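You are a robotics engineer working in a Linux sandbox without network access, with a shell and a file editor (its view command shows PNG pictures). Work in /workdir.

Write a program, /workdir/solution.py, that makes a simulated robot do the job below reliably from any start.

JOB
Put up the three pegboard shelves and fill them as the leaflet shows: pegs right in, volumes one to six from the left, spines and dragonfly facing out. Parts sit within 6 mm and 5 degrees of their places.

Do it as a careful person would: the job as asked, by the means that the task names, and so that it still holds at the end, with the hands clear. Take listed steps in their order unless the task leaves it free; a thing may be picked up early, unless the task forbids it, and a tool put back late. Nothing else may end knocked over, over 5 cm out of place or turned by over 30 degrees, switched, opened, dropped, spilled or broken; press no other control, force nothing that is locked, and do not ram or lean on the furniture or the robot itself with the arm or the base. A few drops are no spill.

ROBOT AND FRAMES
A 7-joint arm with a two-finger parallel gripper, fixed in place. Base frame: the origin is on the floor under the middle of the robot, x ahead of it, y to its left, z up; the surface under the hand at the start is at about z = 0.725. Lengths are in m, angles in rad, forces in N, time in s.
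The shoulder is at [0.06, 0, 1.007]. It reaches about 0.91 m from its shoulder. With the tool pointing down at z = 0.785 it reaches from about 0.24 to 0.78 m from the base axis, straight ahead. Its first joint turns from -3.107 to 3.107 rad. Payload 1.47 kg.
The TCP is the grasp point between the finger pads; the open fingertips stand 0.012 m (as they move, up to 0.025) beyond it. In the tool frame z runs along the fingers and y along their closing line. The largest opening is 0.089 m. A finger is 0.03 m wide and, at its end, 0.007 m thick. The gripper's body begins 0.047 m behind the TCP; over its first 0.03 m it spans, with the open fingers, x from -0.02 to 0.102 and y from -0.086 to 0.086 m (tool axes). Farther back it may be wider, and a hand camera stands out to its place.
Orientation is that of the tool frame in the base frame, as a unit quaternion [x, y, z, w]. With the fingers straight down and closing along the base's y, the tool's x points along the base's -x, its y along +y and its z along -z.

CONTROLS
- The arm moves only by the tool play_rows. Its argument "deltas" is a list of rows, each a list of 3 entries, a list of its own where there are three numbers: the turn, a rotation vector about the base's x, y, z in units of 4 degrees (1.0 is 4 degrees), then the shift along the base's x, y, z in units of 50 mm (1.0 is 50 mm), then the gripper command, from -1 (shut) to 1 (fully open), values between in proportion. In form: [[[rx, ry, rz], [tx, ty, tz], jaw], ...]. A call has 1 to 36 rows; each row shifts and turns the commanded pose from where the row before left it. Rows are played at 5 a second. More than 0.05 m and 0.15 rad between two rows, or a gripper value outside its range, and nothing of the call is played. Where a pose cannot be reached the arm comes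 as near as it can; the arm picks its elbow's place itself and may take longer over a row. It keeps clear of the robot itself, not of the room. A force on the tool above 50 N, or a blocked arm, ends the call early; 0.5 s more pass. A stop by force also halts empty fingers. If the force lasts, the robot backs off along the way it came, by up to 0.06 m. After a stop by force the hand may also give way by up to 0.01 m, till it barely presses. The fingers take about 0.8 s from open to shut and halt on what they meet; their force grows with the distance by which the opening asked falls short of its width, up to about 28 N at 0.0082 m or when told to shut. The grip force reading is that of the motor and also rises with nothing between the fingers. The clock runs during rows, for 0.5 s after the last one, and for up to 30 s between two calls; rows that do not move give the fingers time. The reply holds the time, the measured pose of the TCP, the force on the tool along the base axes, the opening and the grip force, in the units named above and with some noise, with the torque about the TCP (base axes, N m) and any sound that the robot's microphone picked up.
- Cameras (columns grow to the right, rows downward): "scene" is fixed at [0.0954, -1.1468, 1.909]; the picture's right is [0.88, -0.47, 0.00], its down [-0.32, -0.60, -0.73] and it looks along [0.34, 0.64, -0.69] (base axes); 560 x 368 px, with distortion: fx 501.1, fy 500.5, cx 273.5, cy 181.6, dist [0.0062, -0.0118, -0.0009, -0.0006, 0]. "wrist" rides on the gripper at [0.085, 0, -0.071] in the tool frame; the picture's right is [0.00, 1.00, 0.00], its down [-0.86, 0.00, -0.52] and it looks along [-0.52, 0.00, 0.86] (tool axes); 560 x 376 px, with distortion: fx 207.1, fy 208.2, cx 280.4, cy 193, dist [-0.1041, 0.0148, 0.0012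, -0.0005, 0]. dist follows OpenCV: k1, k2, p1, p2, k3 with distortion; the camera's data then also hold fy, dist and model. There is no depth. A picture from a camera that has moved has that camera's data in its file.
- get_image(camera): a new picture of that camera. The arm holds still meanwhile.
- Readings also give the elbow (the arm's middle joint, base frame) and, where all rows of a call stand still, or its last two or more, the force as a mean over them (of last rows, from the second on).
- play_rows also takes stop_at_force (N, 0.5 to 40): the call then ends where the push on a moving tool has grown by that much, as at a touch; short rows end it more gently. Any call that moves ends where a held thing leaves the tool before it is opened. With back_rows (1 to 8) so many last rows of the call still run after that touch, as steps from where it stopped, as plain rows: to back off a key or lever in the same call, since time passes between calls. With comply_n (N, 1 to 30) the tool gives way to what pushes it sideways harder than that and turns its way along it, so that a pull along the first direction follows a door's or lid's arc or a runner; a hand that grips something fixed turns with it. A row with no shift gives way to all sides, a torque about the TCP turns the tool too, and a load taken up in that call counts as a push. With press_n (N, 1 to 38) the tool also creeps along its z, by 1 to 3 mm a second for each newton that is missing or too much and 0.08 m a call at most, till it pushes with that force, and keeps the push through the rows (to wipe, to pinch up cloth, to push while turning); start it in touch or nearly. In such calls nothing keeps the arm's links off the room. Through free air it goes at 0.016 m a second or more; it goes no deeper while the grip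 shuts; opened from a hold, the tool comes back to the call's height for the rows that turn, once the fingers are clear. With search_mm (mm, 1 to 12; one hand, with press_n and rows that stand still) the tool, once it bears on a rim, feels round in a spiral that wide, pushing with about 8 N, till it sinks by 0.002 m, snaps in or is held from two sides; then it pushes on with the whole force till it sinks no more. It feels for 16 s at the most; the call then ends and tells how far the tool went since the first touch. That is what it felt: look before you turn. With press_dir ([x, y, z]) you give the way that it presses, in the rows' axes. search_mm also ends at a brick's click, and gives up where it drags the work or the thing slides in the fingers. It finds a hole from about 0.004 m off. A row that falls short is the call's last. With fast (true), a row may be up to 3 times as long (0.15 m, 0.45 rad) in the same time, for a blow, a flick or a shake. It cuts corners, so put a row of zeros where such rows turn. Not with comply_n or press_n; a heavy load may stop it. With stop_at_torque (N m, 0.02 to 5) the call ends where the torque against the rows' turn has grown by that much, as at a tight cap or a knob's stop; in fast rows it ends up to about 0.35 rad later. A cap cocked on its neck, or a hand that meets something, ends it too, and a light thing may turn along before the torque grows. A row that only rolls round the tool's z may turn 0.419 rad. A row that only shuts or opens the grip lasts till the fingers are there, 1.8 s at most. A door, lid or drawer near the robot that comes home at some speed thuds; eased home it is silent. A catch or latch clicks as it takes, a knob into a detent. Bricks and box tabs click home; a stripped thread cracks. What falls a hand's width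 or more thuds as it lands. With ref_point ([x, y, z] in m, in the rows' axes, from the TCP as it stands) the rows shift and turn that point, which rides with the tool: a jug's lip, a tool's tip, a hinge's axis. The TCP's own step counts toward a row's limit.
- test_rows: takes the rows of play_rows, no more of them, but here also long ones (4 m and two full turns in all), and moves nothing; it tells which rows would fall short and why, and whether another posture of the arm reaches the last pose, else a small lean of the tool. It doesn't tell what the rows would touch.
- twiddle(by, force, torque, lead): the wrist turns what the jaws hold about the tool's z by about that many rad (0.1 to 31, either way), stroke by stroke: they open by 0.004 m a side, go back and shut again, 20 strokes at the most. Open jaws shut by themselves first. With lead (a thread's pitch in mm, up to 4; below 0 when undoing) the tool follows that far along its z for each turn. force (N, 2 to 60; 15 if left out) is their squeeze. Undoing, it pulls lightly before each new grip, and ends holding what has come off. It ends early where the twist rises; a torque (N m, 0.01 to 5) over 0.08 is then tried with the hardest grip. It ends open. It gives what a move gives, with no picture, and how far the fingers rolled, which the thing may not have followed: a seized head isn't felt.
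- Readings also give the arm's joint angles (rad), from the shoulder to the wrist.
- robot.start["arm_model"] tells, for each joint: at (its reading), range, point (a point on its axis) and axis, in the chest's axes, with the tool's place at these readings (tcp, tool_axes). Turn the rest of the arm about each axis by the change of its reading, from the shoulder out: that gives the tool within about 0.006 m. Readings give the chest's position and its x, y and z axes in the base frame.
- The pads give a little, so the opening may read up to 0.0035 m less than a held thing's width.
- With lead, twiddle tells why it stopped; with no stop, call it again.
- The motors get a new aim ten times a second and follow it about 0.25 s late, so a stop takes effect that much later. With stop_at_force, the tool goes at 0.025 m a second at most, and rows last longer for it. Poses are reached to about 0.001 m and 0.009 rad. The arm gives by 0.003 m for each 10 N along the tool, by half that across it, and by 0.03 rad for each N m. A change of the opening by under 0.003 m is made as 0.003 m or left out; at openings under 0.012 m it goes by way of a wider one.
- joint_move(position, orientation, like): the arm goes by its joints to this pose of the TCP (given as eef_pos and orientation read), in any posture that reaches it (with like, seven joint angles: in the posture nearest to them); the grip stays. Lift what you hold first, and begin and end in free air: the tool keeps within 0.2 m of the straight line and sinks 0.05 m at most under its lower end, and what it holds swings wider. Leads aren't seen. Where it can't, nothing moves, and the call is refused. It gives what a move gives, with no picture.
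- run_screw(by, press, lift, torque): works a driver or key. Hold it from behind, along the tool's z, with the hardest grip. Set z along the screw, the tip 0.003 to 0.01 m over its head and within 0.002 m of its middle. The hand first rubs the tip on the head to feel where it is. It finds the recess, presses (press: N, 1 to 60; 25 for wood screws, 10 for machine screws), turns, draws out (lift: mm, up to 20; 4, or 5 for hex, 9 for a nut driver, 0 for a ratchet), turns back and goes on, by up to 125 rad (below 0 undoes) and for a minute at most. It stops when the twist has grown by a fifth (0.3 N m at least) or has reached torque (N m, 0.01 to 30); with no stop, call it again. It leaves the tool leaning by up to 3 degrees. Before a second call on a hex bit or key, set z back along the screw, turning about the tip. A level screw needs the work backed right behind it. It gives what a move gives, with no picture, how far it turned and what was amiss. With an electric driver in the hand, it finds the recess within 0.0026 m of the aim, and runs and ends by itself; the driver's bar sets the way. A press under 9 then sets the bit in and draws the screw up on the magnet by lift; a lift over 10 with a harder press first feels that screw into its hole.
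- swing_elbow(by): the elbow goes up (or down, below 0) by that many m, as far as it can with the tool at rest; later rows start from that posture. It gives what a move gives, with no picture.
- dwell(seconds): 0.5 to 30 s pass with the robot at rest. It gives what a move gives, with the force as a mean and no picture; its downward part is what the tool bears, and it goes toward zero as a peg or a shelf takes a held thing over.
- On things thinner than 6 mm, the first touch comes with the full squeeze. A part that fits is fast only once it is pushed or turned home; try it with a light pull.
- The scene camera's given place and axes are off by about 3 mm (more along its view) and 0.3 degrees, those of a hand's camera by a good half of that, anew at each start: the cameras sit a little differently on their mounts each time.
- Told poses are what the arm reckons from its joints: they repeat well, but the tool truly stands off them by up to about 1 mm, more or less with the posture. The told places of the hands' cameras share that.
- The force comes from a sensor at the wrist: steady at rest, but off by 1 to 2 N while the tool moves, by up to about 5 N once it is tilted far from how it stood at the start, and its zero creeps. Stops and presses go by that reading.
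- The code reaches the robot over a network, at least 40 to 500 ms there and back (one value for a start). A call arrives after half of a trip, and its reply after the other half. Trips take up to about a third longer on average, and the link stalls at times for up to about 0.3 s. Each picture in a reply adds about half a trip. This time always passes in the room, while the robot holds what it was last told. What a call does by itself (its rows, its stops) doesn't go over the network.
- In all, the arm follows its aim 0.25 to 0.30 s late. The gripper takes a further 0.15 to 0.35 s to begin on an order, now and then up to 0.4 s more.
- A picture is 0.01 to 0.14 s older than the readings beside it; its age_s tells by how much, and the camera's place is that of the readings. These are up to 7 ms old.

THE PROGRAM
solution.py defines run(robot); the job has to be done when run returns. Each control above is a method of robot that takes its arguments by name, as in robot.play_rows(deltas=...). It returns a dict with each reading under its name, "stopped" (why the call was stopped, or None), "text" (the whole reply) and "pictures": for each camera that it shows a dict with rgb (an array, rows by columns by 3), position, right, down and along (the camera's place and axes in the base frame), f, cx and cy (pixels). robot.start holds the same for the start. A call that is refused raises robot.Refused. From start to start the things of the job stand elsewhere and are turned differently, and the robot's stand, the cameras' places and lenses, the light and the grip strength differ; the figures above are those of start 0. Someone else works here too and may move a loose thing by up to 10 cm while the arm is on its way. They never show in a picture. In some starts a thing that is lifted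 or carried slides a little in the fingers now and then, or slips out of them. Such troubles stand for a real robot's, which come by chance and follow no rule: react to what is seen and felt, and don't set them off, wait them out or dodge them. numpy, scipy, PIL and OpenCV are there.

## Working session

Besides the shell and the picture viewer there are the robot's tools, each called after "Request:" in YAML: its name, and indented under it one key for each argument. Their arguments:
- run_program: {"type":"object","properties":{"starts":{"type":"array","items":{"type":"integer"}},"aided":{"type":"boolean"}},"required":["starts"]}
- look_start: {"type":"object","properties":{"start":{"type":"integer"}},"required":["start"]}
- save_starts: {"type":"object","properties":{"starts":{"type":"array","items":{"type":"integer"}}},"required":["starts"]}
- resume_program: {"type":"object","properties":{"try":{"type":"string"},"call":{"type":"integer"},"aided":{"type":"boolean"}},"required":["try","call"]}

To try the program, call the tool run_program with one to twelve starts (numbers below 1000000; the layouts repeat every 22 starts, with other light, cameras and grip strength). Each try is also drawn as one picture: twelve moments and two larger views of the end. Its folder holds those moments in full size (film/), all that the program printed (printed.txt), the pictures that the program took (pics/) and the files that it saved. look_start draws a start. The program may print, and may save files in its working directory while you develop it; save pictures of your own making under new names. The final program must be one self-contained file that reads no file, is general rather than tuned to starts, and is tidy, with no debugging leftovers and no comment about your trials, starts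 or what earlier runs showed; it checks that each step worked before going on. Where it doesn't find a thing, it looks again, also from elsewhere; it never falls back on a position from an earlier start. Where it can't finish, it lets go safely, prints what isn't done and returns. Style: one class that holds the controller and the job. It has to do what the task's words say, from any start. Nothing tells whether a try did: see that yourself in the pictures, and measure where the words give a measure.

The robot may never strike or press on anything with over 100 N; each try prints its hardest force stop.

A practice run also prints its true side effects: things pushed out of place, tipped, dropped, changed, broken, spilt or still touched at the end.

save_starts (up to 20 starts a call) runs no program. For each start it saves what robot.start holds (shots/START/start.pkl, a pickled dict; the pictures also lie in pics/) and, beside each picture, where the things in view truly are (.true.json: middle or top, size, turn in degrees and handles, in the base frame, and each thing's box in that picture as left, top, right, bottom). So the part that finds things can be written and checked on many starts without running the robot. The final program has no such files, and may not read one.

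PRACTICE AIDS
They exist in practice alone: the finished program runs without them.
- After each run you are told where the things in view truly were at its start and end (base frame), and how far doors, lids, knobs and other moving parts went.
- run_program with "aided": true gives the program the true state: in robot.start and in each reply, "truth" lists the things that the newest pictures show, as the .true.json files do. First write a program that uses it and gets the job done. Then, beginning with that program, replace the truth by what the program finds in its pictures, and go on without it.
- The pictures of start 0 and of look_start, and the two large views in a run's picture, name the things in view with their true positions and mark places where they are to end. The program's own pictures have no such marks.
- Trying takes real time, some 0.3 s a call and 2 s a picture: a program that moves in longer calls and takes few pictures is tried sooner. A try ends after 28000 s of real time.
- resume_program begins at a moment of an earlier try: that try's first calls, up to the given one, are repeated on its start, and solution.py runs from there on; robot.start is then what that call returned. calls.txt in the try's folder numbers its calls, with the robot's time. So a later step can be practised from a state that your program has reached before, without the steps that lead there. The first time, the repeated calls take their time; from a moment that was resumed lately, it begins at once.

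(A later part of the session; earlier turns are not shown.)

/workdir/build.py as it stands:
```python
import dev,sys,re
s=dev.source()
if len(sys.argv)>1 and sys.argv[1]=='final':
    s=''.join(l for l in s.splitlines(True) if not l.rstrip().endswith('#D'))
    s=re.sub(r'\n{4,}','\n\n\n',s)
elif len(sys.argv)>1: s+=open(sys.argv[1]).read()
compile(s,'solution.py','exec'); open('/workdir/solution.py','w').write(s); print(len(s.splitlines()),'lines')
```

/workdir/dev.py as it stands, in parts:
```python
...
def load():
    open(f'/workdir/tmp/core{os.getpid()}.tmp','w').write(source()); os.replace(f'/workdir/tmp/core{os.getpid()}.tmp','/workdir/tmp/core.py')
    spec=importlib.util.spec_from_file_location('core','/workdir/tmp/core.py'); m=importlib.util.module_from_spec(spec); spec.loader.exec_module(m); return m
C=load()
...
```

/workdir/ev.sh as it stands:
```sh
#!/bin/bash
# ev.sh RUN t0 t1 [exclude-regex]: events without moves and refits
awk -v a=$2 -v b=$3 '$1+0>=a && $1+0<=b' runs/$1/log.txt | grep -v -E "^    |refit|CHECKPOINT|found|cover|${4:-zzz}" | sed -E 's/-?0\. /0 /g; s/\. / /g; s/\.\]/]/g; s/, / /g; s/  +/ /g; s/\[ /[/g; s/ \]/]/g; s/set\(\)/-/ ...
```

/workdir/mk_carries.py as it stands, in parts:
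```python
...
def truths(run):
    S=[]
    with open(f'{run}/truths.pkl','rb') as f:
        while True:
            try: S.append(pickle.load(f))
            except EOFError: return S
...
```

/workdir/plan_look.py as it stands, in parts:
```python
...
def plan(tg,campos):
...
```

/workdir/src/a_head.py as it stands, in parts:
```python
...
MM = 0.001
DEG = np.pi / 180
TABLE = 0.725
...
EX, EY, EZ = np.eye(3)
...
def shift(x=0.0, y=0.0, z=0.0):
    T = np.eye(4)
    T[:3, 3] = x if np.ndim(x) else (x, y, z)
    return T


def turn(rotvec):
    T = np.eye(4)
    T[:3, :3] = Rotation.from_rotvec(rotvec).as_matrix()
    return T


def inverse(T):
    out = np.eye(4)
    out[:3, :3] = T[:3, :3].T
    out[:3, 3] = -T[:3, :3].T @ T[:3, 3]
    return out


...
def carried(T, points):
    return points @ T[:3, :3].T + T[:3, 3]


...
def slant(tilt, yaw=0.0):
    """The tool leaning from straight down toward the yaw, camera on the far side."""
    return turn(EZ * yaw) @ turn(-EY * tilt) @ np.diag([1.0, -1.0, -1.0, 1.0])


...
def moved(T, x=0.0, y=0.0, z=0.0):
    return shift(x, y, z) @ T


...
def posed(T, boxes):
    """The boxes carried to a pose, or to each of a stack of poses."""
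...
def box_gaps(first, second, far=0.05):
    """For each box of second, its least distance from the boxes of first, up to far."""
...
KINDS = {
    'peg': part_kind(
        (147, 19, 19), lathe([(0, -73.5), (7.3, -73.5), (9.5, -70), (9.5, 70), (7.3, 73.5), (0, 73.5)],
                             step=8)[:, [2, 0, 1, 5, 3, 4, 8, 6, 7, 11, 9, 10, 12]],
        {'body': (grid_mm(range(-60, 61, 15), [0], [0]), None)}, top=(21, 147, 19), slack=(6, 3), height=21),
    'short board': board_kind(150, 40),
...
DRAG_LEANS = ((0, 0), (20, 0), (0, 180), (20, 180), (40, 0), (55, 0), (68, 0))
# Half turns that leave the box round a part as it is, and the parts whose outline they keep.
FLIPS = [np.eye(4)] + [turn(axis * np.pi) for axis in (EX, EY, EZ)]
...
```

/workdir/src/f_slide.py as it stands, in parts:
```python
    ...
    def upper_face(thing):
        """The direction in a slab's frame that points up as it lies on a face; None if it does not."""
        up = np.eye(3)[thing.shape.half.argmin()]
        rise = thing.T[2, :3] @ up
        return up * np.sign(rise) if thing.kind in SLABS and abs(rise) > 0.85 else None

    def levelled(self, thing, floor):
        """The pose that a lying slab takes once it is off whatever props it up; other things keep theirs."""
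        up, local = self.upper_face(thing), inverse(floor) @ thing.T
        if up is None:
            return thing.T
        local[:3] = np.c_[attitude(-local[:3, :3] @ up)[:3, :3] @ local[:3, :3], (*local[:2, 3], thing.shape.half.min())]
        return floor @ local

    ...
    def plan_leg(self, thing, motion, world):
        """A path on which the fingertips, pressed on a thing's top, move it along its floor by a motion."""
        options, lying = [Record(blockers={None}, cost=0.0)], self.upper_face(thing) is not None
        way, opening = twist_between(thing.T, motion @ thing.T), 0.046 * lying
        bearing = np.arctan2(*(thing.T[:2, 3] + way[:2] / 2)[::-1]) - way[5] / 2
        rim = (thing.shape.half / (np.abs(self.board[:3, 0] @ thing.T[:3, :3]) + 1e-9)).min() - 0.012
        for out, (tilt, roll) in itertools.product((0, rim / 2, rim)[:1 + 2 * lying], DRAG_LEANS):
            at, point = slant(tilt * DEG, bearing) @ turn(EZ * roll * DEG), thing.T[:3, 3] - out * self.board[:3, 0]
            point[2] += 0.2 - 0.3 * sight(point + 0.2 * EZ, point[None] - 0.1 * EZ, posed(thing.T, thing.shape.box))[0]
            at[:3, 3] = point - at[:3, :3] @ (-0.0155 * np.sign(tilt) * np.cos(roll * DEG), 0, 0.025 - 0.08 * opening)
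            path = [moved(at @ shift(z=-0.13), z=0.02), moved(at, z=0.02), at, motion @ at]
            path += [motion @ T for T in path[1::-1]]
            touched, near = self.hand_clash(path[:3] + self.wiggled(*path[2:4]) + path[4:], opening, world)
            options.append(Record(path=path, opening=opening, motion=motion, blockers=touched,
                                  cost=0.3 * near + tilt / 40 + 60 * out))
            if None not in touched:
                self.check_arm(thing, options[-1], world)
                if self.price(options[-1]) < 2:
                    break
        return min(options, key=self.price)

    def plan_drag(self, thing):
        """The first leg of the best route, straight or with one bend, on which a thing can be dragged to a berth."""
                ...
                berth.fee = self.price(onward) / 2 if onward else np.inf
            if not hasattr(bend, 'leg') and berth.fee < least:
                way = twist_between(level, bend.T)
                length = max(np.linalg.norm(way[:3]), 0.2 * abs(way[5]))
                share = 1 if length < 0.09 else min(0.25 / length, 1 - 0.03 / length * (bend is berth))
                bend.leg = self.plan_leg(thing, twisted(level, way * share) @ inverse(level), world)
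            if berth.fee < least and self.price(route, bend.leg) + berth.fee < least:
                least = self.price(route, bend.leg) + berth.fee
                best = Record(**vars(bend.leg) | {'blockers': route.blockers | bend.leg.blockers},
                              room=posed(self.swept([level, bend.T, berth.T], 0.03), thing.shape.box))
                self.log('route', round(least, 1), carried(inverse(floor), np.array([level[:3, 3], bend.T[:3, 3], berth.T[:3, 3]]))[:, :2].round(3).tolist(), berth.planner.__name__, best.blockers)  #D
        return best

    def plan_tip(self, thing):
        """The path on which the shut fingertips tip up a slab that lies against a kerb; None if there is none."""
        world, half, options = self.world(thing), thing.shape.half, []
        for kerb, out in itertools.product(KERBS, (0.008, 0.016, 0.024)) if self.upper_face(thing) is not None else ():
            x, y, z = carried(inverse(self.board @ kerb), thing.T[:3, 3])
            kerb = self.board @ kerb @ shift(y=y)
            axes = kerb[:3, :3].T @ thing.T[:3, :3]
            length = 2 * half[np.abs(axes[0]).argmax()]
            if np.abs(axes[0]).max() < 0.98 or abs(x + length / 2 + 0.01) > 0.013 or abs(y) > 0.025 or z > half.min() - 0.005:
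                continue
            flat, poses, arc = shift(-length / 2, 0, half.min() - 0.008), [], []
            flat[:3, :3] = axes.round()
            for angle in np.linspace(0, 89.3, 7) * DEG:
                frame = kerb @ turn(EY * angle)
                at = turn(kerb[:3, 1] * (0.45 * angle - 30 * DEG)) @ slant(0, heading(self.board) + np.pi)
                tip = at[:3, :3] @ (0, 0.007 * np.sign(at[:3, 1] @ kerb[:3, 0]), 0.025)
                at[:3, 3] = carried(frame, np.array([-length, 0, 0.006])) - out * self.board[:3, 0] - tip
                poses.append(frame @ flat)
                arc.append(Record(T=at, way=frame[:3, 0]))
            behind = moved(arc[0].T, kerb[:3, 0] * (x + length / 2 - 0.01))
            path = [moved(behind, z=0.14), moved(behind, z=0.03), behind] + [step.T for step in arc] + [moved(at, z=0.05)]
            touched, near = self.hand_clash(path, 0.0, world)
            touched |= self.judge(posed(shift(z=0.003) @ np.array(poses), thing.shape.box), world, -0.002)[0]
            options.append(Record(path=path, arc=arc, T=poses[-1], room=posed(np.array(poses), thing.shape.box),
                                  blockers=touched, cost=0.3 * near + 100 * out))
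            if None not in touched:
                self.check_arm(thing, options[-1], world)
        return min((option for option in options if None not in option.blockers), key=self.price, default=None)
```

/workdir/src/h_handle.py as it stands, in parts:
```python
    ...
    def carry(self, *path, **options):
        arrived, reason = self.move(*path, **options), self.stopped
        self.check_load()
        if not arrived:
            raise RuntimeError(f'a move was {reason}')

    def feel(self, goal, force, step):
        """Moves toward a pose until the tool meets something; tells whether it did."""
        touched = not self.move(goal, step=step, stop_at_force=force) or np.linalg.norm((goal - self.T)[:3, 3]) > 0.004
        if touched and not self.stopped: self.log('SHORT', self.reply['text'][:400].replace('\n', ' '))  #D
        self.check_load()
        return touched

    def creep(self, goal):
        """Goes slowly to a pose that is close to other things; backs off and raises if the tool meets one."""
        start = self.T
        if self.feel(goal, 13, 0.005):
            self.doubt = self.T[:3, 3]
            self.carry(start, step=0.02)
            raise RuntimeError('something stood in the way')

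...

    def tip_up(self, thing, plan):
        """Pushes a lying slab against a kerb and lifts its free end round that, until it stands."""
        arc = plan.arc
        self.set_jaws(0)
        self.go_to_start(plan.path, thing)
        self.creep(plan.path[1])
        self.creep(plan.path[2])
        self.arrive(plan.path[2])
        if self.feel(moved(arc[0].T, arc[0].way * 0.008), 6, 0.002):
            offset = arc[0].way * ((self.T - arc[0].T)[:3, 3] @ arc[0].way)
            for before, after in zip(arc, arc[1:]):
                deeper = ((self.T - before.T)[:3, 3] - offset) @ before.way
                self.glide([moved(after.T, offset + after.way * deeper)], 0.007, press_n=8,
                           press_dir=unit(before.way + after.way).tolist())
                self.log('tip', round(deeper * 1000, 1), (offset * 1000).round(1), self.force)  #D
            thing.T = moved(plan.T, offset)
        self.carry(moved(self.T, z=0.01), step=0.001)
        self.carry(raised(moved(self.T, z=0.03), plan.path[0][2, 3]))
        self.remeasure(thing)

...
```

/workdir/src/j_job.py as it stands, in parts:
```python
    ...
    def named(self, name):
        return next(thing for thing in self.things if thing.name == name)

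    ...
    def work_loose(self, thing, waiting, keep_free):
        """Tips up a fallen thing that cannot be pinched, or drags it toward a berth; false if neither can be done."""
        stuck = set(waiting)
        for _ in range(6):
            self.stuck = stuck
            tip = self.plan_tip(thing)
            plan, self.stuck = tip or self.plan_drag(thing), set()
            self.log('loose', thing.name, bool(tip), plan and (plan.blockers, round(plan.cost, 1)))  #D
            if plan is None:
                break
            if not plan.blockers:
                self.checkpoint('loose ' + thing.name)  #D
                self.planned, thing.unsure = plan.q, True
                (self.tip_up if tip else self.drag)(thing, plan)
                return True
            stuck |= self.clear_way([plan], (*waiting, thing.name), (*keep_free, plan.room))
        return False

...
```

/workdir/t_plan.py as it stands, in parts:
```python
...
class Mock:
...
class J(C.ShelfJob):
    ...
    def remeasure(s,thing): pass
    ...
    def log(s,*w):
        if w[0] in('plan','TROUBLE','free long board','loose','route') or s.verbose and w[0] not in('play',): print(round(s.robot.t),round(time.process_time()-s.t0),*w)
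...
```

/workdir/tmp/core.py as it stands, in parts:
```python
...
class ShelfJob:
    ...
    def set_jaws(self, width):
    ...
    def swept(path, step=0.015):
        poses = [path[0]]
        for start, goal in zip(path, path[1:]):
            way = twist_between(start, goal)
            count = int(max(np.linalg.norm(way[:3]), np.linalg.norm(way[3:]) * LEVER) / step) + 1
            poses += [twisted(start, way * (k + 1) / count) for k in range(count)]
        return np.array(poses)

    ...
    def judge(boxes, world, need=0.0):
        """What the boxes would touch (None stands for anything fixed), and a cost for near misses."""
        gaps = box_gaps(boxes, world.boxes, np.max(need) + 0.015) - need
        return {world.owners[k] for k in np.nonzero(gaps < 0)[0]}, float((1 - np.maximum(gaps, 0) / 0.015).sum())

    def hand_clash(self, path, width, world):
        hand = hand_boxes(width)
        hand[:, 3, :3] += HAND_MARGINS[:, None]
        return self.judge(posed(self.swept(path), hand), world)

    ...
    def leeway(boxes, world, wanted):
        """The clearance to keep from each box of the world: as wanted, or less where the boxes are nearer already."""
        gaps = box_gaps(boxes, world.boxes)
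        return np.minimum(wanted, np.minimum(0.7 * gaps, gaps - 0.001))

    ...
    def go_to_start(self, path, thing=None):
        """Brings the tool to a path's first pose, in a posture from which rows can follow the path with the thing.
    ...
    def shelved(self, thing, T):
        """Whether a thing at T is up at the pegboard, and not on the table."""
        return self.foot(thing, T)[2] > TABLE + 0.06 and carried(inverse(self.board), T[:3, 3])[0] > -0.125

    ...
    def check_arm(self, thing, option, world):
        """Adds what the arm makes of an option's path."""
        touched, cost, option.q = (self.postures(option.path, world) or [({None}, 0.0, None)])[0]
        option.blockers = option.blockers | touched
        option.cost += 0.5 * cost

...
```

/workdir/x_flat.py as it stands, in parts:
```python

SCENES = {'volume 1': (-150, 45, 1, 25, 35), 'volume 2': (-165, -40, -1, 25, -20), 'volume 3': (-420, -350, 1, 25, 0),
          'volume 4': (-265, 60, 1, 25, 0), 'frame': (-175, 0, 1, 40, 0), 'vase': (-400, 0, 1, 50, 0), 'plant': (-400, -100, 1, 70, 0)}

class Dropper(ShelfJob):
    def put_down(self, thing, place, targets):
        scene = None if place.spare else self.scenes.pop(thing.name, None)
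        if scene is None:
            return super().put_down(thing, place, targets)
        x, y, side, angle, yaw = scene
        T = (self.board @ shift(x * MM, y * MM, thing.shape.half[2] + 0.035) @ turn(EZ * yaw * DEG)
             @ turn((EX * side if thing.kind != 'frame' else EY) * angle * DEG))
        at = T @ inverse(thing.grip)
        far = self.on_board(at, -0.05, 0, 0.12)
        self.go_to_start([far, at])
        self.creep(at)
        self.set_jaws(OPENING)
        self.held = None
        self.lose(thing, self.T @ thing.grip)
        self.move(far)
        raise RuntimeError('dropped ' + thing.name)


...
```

```bash
cd /workdir && python - <<'E'
import re
p='src/f_slide.py'; s=open(p).read()
new='''    def plan_shove(self, thing):
        """The path on which the fingertips push a lying slab off what props it up, toward the robot; or None."""
        world, level, box, options = self.world(thing), self.levelled(thing, self.board), thing.shape.box, []
        if self.shelved(thing, thing.T) or thing.T[2, 3] < level[2, 3] + 0.004:
            return None
        need = np.minimum(self.leeway(posed(thing.T, box), world, 0.0), -0.002) - 0.002
        for axis in np.vstack([np.eye(3), -np.eye(3)]):
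            way, rim = level[:3, :3] @ axis, carried(thing.T, (self.upper_face(thing) - axis) * thing.shape.half)
            ends = [moved(level, way * travel) for travel in np.arange(0.02, 0.24, 0.005) if way @ self.board[:3, 0] < -0.5]
            T = next((T for T in ends if box_gaps(posed(T, box), self.fixed[1:]).min() > 0.006), None)
            if T is None:
                continue
            travel = (T - level)[:3, 3]
            met = self.judge(posed(self.swept([thing.T, moved(thing.T, travel)]), box), world, need)[0]
            for height, (tilt, roll) in itertools.product(TABLE + SHOVE_HEIGHTS, DRAG_LEANS[:4]):
                at = slant(tilt * DEG, np.arctan2(-way[1], -way[0])) @ turn(EZ * roll * DEG)
                at[:3, 3] = np.r_[rim[:2], height] - at[:3, :3] @ (-0.0155 * np.cos(roll * DEG), 0, 0.022)
                behind, end = moved(at, -way * (0.013 + (rim[2] - height) * np.tan(tilt * DEG))), moved(at, travel)
                path = [moved(behind @ shift(z=-0.13), z=0.03), moved(behind, z=rim[2] - height + 0.012), behind, end,
                        moved(end, 0.13 * EZ - 0.01 * way)]
                touched, near = self.hand_clash(path, SPREAD, world)
                if height < rim[2] - 0.008 and None not in touched | met:
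                    options.append(Record(path=path, T=T, room=posed(self.swept([level, T], 0.03), box), act=self.shove,
                                          blockers=touched | met, cost=0.3 * near + tilt / 40 + 10 * np.linalg.norm(travel)))
                    self.check_arm(thing, options[-1], world)
        return min((option for option in options if None not in option.blockers), key=self.price, default=None)

    def plan_tip(self, thing):'''
s=s.replace("    def plan_tip(self, thing):",new)
s=s.replace("0.046 * lying","SPREAD * lying")
s=s.replace("""bend.leg.blockers},
""","""bend.leg.blockers}, act=self.drag,
""")
s=s.replace("""                                  blockers=touched, cost=0.3 * near + 100 * out))""","""                                  act=self.tip_up, blockers=touched, cost=0.3 * near + 100 * out))""")
open(p,'w').write(s)
p='src/a_head.py'; s=open(p).read()
s=s.replace("# Half turns that leave the box","""# The opening at which two fingertips move a lying slab, and their heights over the table as they push its rim.
SPREAD = 0.046
SHOVE_HEIGHTS = np.array([13, 22, 39]) * MM
# Half turns that leave the box""")
open(p,'w').write(s)
p='src/h_handle.py'; s=open(p).read()
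s=s.replace("    def tip_up(self, thing, plan):",'''    def shove(self, thing, plan):
        """Sets the fingertips down behind a lying slab and pushes it along."""
        _, near, behind, end, away = plan.path
        self.set_jaws(SPREAD)
        self.go_to_start(plan.path, thing)
        self.creep(near)
        self.creep(behind)
        self.feel(end, 12, 0.005)
        thing.T = moved(plan.T, (self.T - end)[:3, 3])
        self.carry(moved(away, (self.T - end)[:3, 3]), step=0.015)
        self.remeasure(thing)

    def tip_up(self, thing, plan):''')
open(p,'w').write(s)
p='src/j_job.py'; s=open(p).read()
s=s.replace('''"""Tips up a fallen thing that cannot be pinched, or drags it toward a berth; false if neither can be done."""''','''"""Tips up, shoves or drags a fallen thing that cannot be pinched; false if none of these can be done."""''')
s=s.replace('''            tip = self.plan_tip(thing)
            plan, self.stuck = tip or self.plan_drag(thing), set()
            self.log('loose', thing.name, bool(tip), plan''','''            plan, self.stuck = self.plan_tip(thing) or self.plan_shove(thing) or self.plan_drag(thing), set()
            self.log('loose', thing.name, plan and plan.act.__name__, plan''')
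s=s.replace("(self.tip_up if tip else self.drag)(thing, plan)","plan.act(thing, plan)")
open(p,'w').write(s)
E
cat > t_shove.py <<'E'
from t_plan import *
import copy
def states(run):
    S=[]
    with open(f'runs/{run}/states.pkl','rb') as f:
        while True:
            try: S.append(pickle.load(f))
            except EOFError: return S
run=sys.argv[1]
for t,label,st in states(run):
    if not label.startswith(('loose','sought')): continue
    if len(sys.argv)>2 and not float(sys.argv[2])<=t<=float(sys.argv[3]): continue
    r=Mock(pickle.load(open(f"shots/{int(run.split('start')[1])%22}/start.pkl",'rb'))); j=J(r)
    for k in ('T','q','board','fixed','things'): setattr(j,k,st[k])
    for th in j.things: th.shape=C.KINDS[th.kind]
    th=j.named(label.split(' ',1)[1]); t0=time.process_time()
    p=j.plan_shove(th)
    print(t,label,(C.carried(C.inverse(j.board),th.T[:3,3])*1000).round(),th.T[2,:3].round(2),p and (p.blockers,round(p.cost,1),((p.path[3]-p.path[2])[:3,3]*1000).round(),round(p.path[2][2,3]-C.TABLE,3),p.path[2][:3,2].round(1)),round(time.process_time()-t0,1))
E
timeout 500 python t_shove.py 029_start0 2>&1 | cut -c1-200 | head -40
```

```text
1185.5 sought volume 1 [-159.   34.   64.] [0.   0.42 0.91] None 0.0
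1237.9 sought volume 1 [-158.   28.   65.] [0.18 0.63 0.76] None 0.0
1421.8 sought volume 2 [-166.  -24.   67.] [-0.15 -0.55  0.82] None 0.0
1584.5 sought volume 3 [-443. -407.   11.] [ 0.  1. -0.] None 0.0
1584.5 loose volume 3 [-443. -407.   11.] [ 0.  1. -0.] None 0.0
1683.4 sought volume 3 [-548. -396.   11.] [-0.  1. -0.] None 0.0
1683.4 loose volume 3 [-548. -396.   11.] [-0.  1. -0.] None 0.0
1960.6 sought volume 4 [-272.   26.   28.] [ 0.02  1.   -0.  ] (set(), np.float64(3.5), array([-108.,   -0.,    0.]), np.float64(0.044), array([ 0.,  0., -1.])) 0.2
1960.6 loose volume 4 [-272.   26.   28.] [ 0.02  1.   -0.  ] (set(), np.float64(3.5), array([-108.,   -0.,    0.]), np.float64(0.044), array([ 0.,  0., -1.])) 0.3
2042.8 sought volume 4 [-334.  -36.   23.] [ 0.3   0.95 -0.02] (set(), np.float64(1.3), array([-43.,  -0.,   0.]), np.float64(0.044), array([ 0.,  0., -1.])) 0.3
2090.2 loose volume 4 [-343.  -37.   23.] [ 0.3   0.95 -0.02] (set(), np.float64(1.1), array([-33.,   0.,   0.]), np.float64(0.044), array([ 0.,  0., -1.])) 0.3
2180.0 sought volume 4 [-346.  -58.   21.] [ 0.25  0.97 -0.02] (set(), np.float64(1.0), array([-33.,  -0.,   0.]), np.float64(0.044), array([ 0.,  0., -1.])) 0.3
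2180.0 loose volume 4 [-346.  -58.   21.] [ 0.25  0.97 -0.02] (set(), np.float64(1.0), array([-33.,  -0.,   0.]), np.float64(0.044), array([ 0.,  0., -1.])) 0.3
2268.0 sought volume 4 [-350.  -62.   20.] [ 0.25  0.97 -0.02] (set(), np.float64(1.0), array([-33.,  -2.,   0.]), np.float64(0.044), array([ 0.,  0., -1.])) 0.3
2268.0 loose volume 4 [-350.  -62.   20.] [ 0.25  0.97 -0.02] (set(), np.float64(1.0), array([-33.,  -2.,   0.]), np.float64(0.044), array([ 0.,  0., -1.])) 0.3
2370.8 sought volume 4 [-351.  -64.   21.] [0.25 0.97 0.01] (set(), np.float64(1.1), array([-38.,  -6.,   0.]), np.float64(0.044), array([ 0.,  0., -1.])) 0.3
2370.8 loose volume 4 [-351.  -64.   21.] [0.25 0.97 0.01] (set(), np.float64(1.1), array([-38.,  -6.,   0.]), np.float64(0.044), array([ 0.,  0., -1.])) 0.3
2472.9 sought volume 4 [-341.  -63.   22.] [0.23 0.97 0.04] (set(), np.float64(1.3), array([-47.,  -9.,   0.]), np.float64(0.044), array([ 0.,  0., -1.])) 0.3
2472.9 loose volume 4 [-341.  -63.   22.] [0.23 0.97 0.04] (set(), np.float64(1.3), array([-47.,  -9.,   0.]), np.float64(0.044), array([ 0.,  0., -1.])) 0.3
2574.1 sought volume 4 [-346.  -64.   21.] [0.27 0.96 0.  ] (set(), np.float64(1.2), array([-42.,  -7.,   0.]), np.float64(0.044), array([ 0.,  0., -1.])) 0.3
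2574.1 loose volume 4 [-346.  -64.   21.] [0.27 0.96 0.  ] (set(), np.float64(1.2), array([-42.,  -7.,   0.]), np.float64(0.044), array([ 0.,  0., -1.])) 0.3
2674.9 sought volume 4 [-344.  -63.   22.] [0.22 0.97 0.  ] (set(), np.float64(1.1), array([-43.,  -6.,   0.]), np.float64(0.044), array([ 0.,  0., -1.])) 0.3
2674.9 loose volume 4 [-344.  -63.   22.] [0.22 0.97 0.  ] (set(), np.float64(1.1), array([-43.,  -6.,   0.]), np.float64(0.044), array([ 0.,  0., -1.])) 0.3
2779.8 sought volume 4 [-347.  -64.   22.] [ 0.25  0.97 -0.02] (set(), np.float64(1.1), array([-38.,  -5.,   0.]), np.float64(0.044), array([ 0.,  0., -1.])) 0.3
2779.8 loose volume 4 [-347.  -64.   22.] [ 0.25  0.97 -0.02] (set(), np.float64(1.1), array([-38.,  -5.,   0.]), np.float64(0.044), array([ 0.,  0., -1.])) 0.3
2884.4 sought volume 4 [-338.  -62.   22.] [0.25 0.97 0.03] (set(), np.float64(1.2), array([-47.,  -7.,   0.]), np.float64(0.044), array([ 0.,  0., -1.])) 0.3
2932.8 loose volume 4 [-346.  -64.   22.] [0.25 0.97 0.03] (set(), np.float64(1.0), array([-38.,  -3.,   0.]), np.float64(0.044), array([ 0.,  0., -1.])) 0.3
2988.7 loose volume 4 [-501. -197.   11.] [-0.  1.  0.] None 0.0
3594.8 sought plant [-417.   14.   23.] [-0.99  0.    0.12] None 0.0
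3778.6 sought frame [-123.  -21.   11.] [-1.  0.  0.] None 0.0
4141.1 sought vase [-401.   25.   48.] [0. 0. 1.] None 0.0
```

```bash
cd /workdir && python - <<'E'
import pickle
L=[]
with open('runs/029_start0/truths.pkl','rb') as f:
    while True:
        try: L.append(pickle.load(f))
        except EOFError: break
last={}
for t,w,tr in L:
    if t<3000: continue
    for th in tr or []:
        if 'volume' in th['name'] or 'bookend' in th['name']:
            c=th['centre']; k=th['name'][:12]+('L' if c[1]>0.07 else '') 
            if c[0]>0.7 and (k not in last or max(abs(a-b) for a,b in zip(c,last[k]))>0.0015):
                print(t,k,c); last[k]=c
E
./ev.sh 029_start0 3690 3900 'route|grip |learn|sighted' 150 | head -30
```

```text
3029.8 blue pocket  [0.762, 0.058, 0.893]
3029.8 green pocket [0.761, 0.035, 0.893]
3029.8 red pocket v [0.761, 0.011, 0.893]
3146.4 cream pocket [0.729, -0.02, 0.922]
3159.4 cream pocket [0.729, -0.013, 0.892]
3183.2 cream pocket [0.761, -0.013, 0.893]
3222.0 teal pocket  [0.729, -0.043, 0.923]
3235.9 cream pocket [0.76, -0.011, 0.893]
3235.9 teal pocket  [0.729, -0.033, 0.892]
3261.5 teal pocket  [0.761, -0.034, 0.893]
3299.2 brown pocket [0.728, -0.066, 0.922]
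3312.2 brown pocket [0.729, -0.059, 0.892]
3334.6 brown pocket [0.763, -0.059, 0.893]
3419.8 small black  [0.743, -0.12, 0.897]
3431.1 small black  [0.744, -0.12, 0.868]
3463.5 small black  [0.744, -0.093, 0.868]
3487.8 small black  [0.762, -0.093, 0.868]
3511.2 small black  [0.762, -0.09, 0.868]
3744.6 red pocket v [0.768, 0.012, 0.893]
3744.6 cream pocket [0.768, -0.01, 0.893]
3696.9 released off [0.7 -0.7 -0.6 -0.1 -0.2 -0.3]
3701.3 plan frame (- 2.6 [0.778 0.271] '' [0.0 0.0 0.0] 'straight' [0.0 0.0 1.0] 0.016 [-5.0 0.0 2.0] [0.59 0.52 -0.62])
3739.7 TROUBLE dropped frame
3740.9 SEEK frame [0.641 0.001 0.803]
3778.6 FOUND frame [0.694 -0.02 0.736] up [-1 0 0] 0.55 [0.9 1 0 0 1] 
3778.6 plan volume 3 None
3778.6 TROUBLE there is no way to take the volume 3 to its place
3798.4 plan volume 3 None
3798.4 TROUBLE there is no way to take the volume 3 to its place
3815.0 plan volume 3 None
3815.0 TROUBLE there is no way to take the volume 3 to its place
3832.9 plan volume 3 None
3832.9 TROUBLE there is no way to take the volume 3 to its place
3850.9 plan volume 4 None
3850.9 TROUBLE there is no way to take the volume 4 to its place
3869.1 plan frame (- 13.3 [0.378 -0.56] 'aside' [0.0 0.0 0.0] 'slanted' [-1.0 0.0 0.0] 0.016 [-21.0 0.0 -4.0] [0.48 0.15 -0.87])
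```

```bash
cd /workdir && python - <<'E'
s=open('x_flat.py').read()
a=s.index('SCENES = '); b=s.index('class Dropper')
s=s[:a]+"""SCENES = {'volume 1': (-265, 60, 1, 25, 0), 'volume 2': (-300, -40, -1, 25, -50), 'volume 3': (-330, 0, 1, 25, 80),
          'volume 4': (-250, -60, 1, 25, 30), 'right bookend': (-265, 20, 1, 50, 20)}


"""+s[b:]
open('x_flat.py','w').write(s)
E
python build.py x_flat.py
```

```text
2697 lines
```

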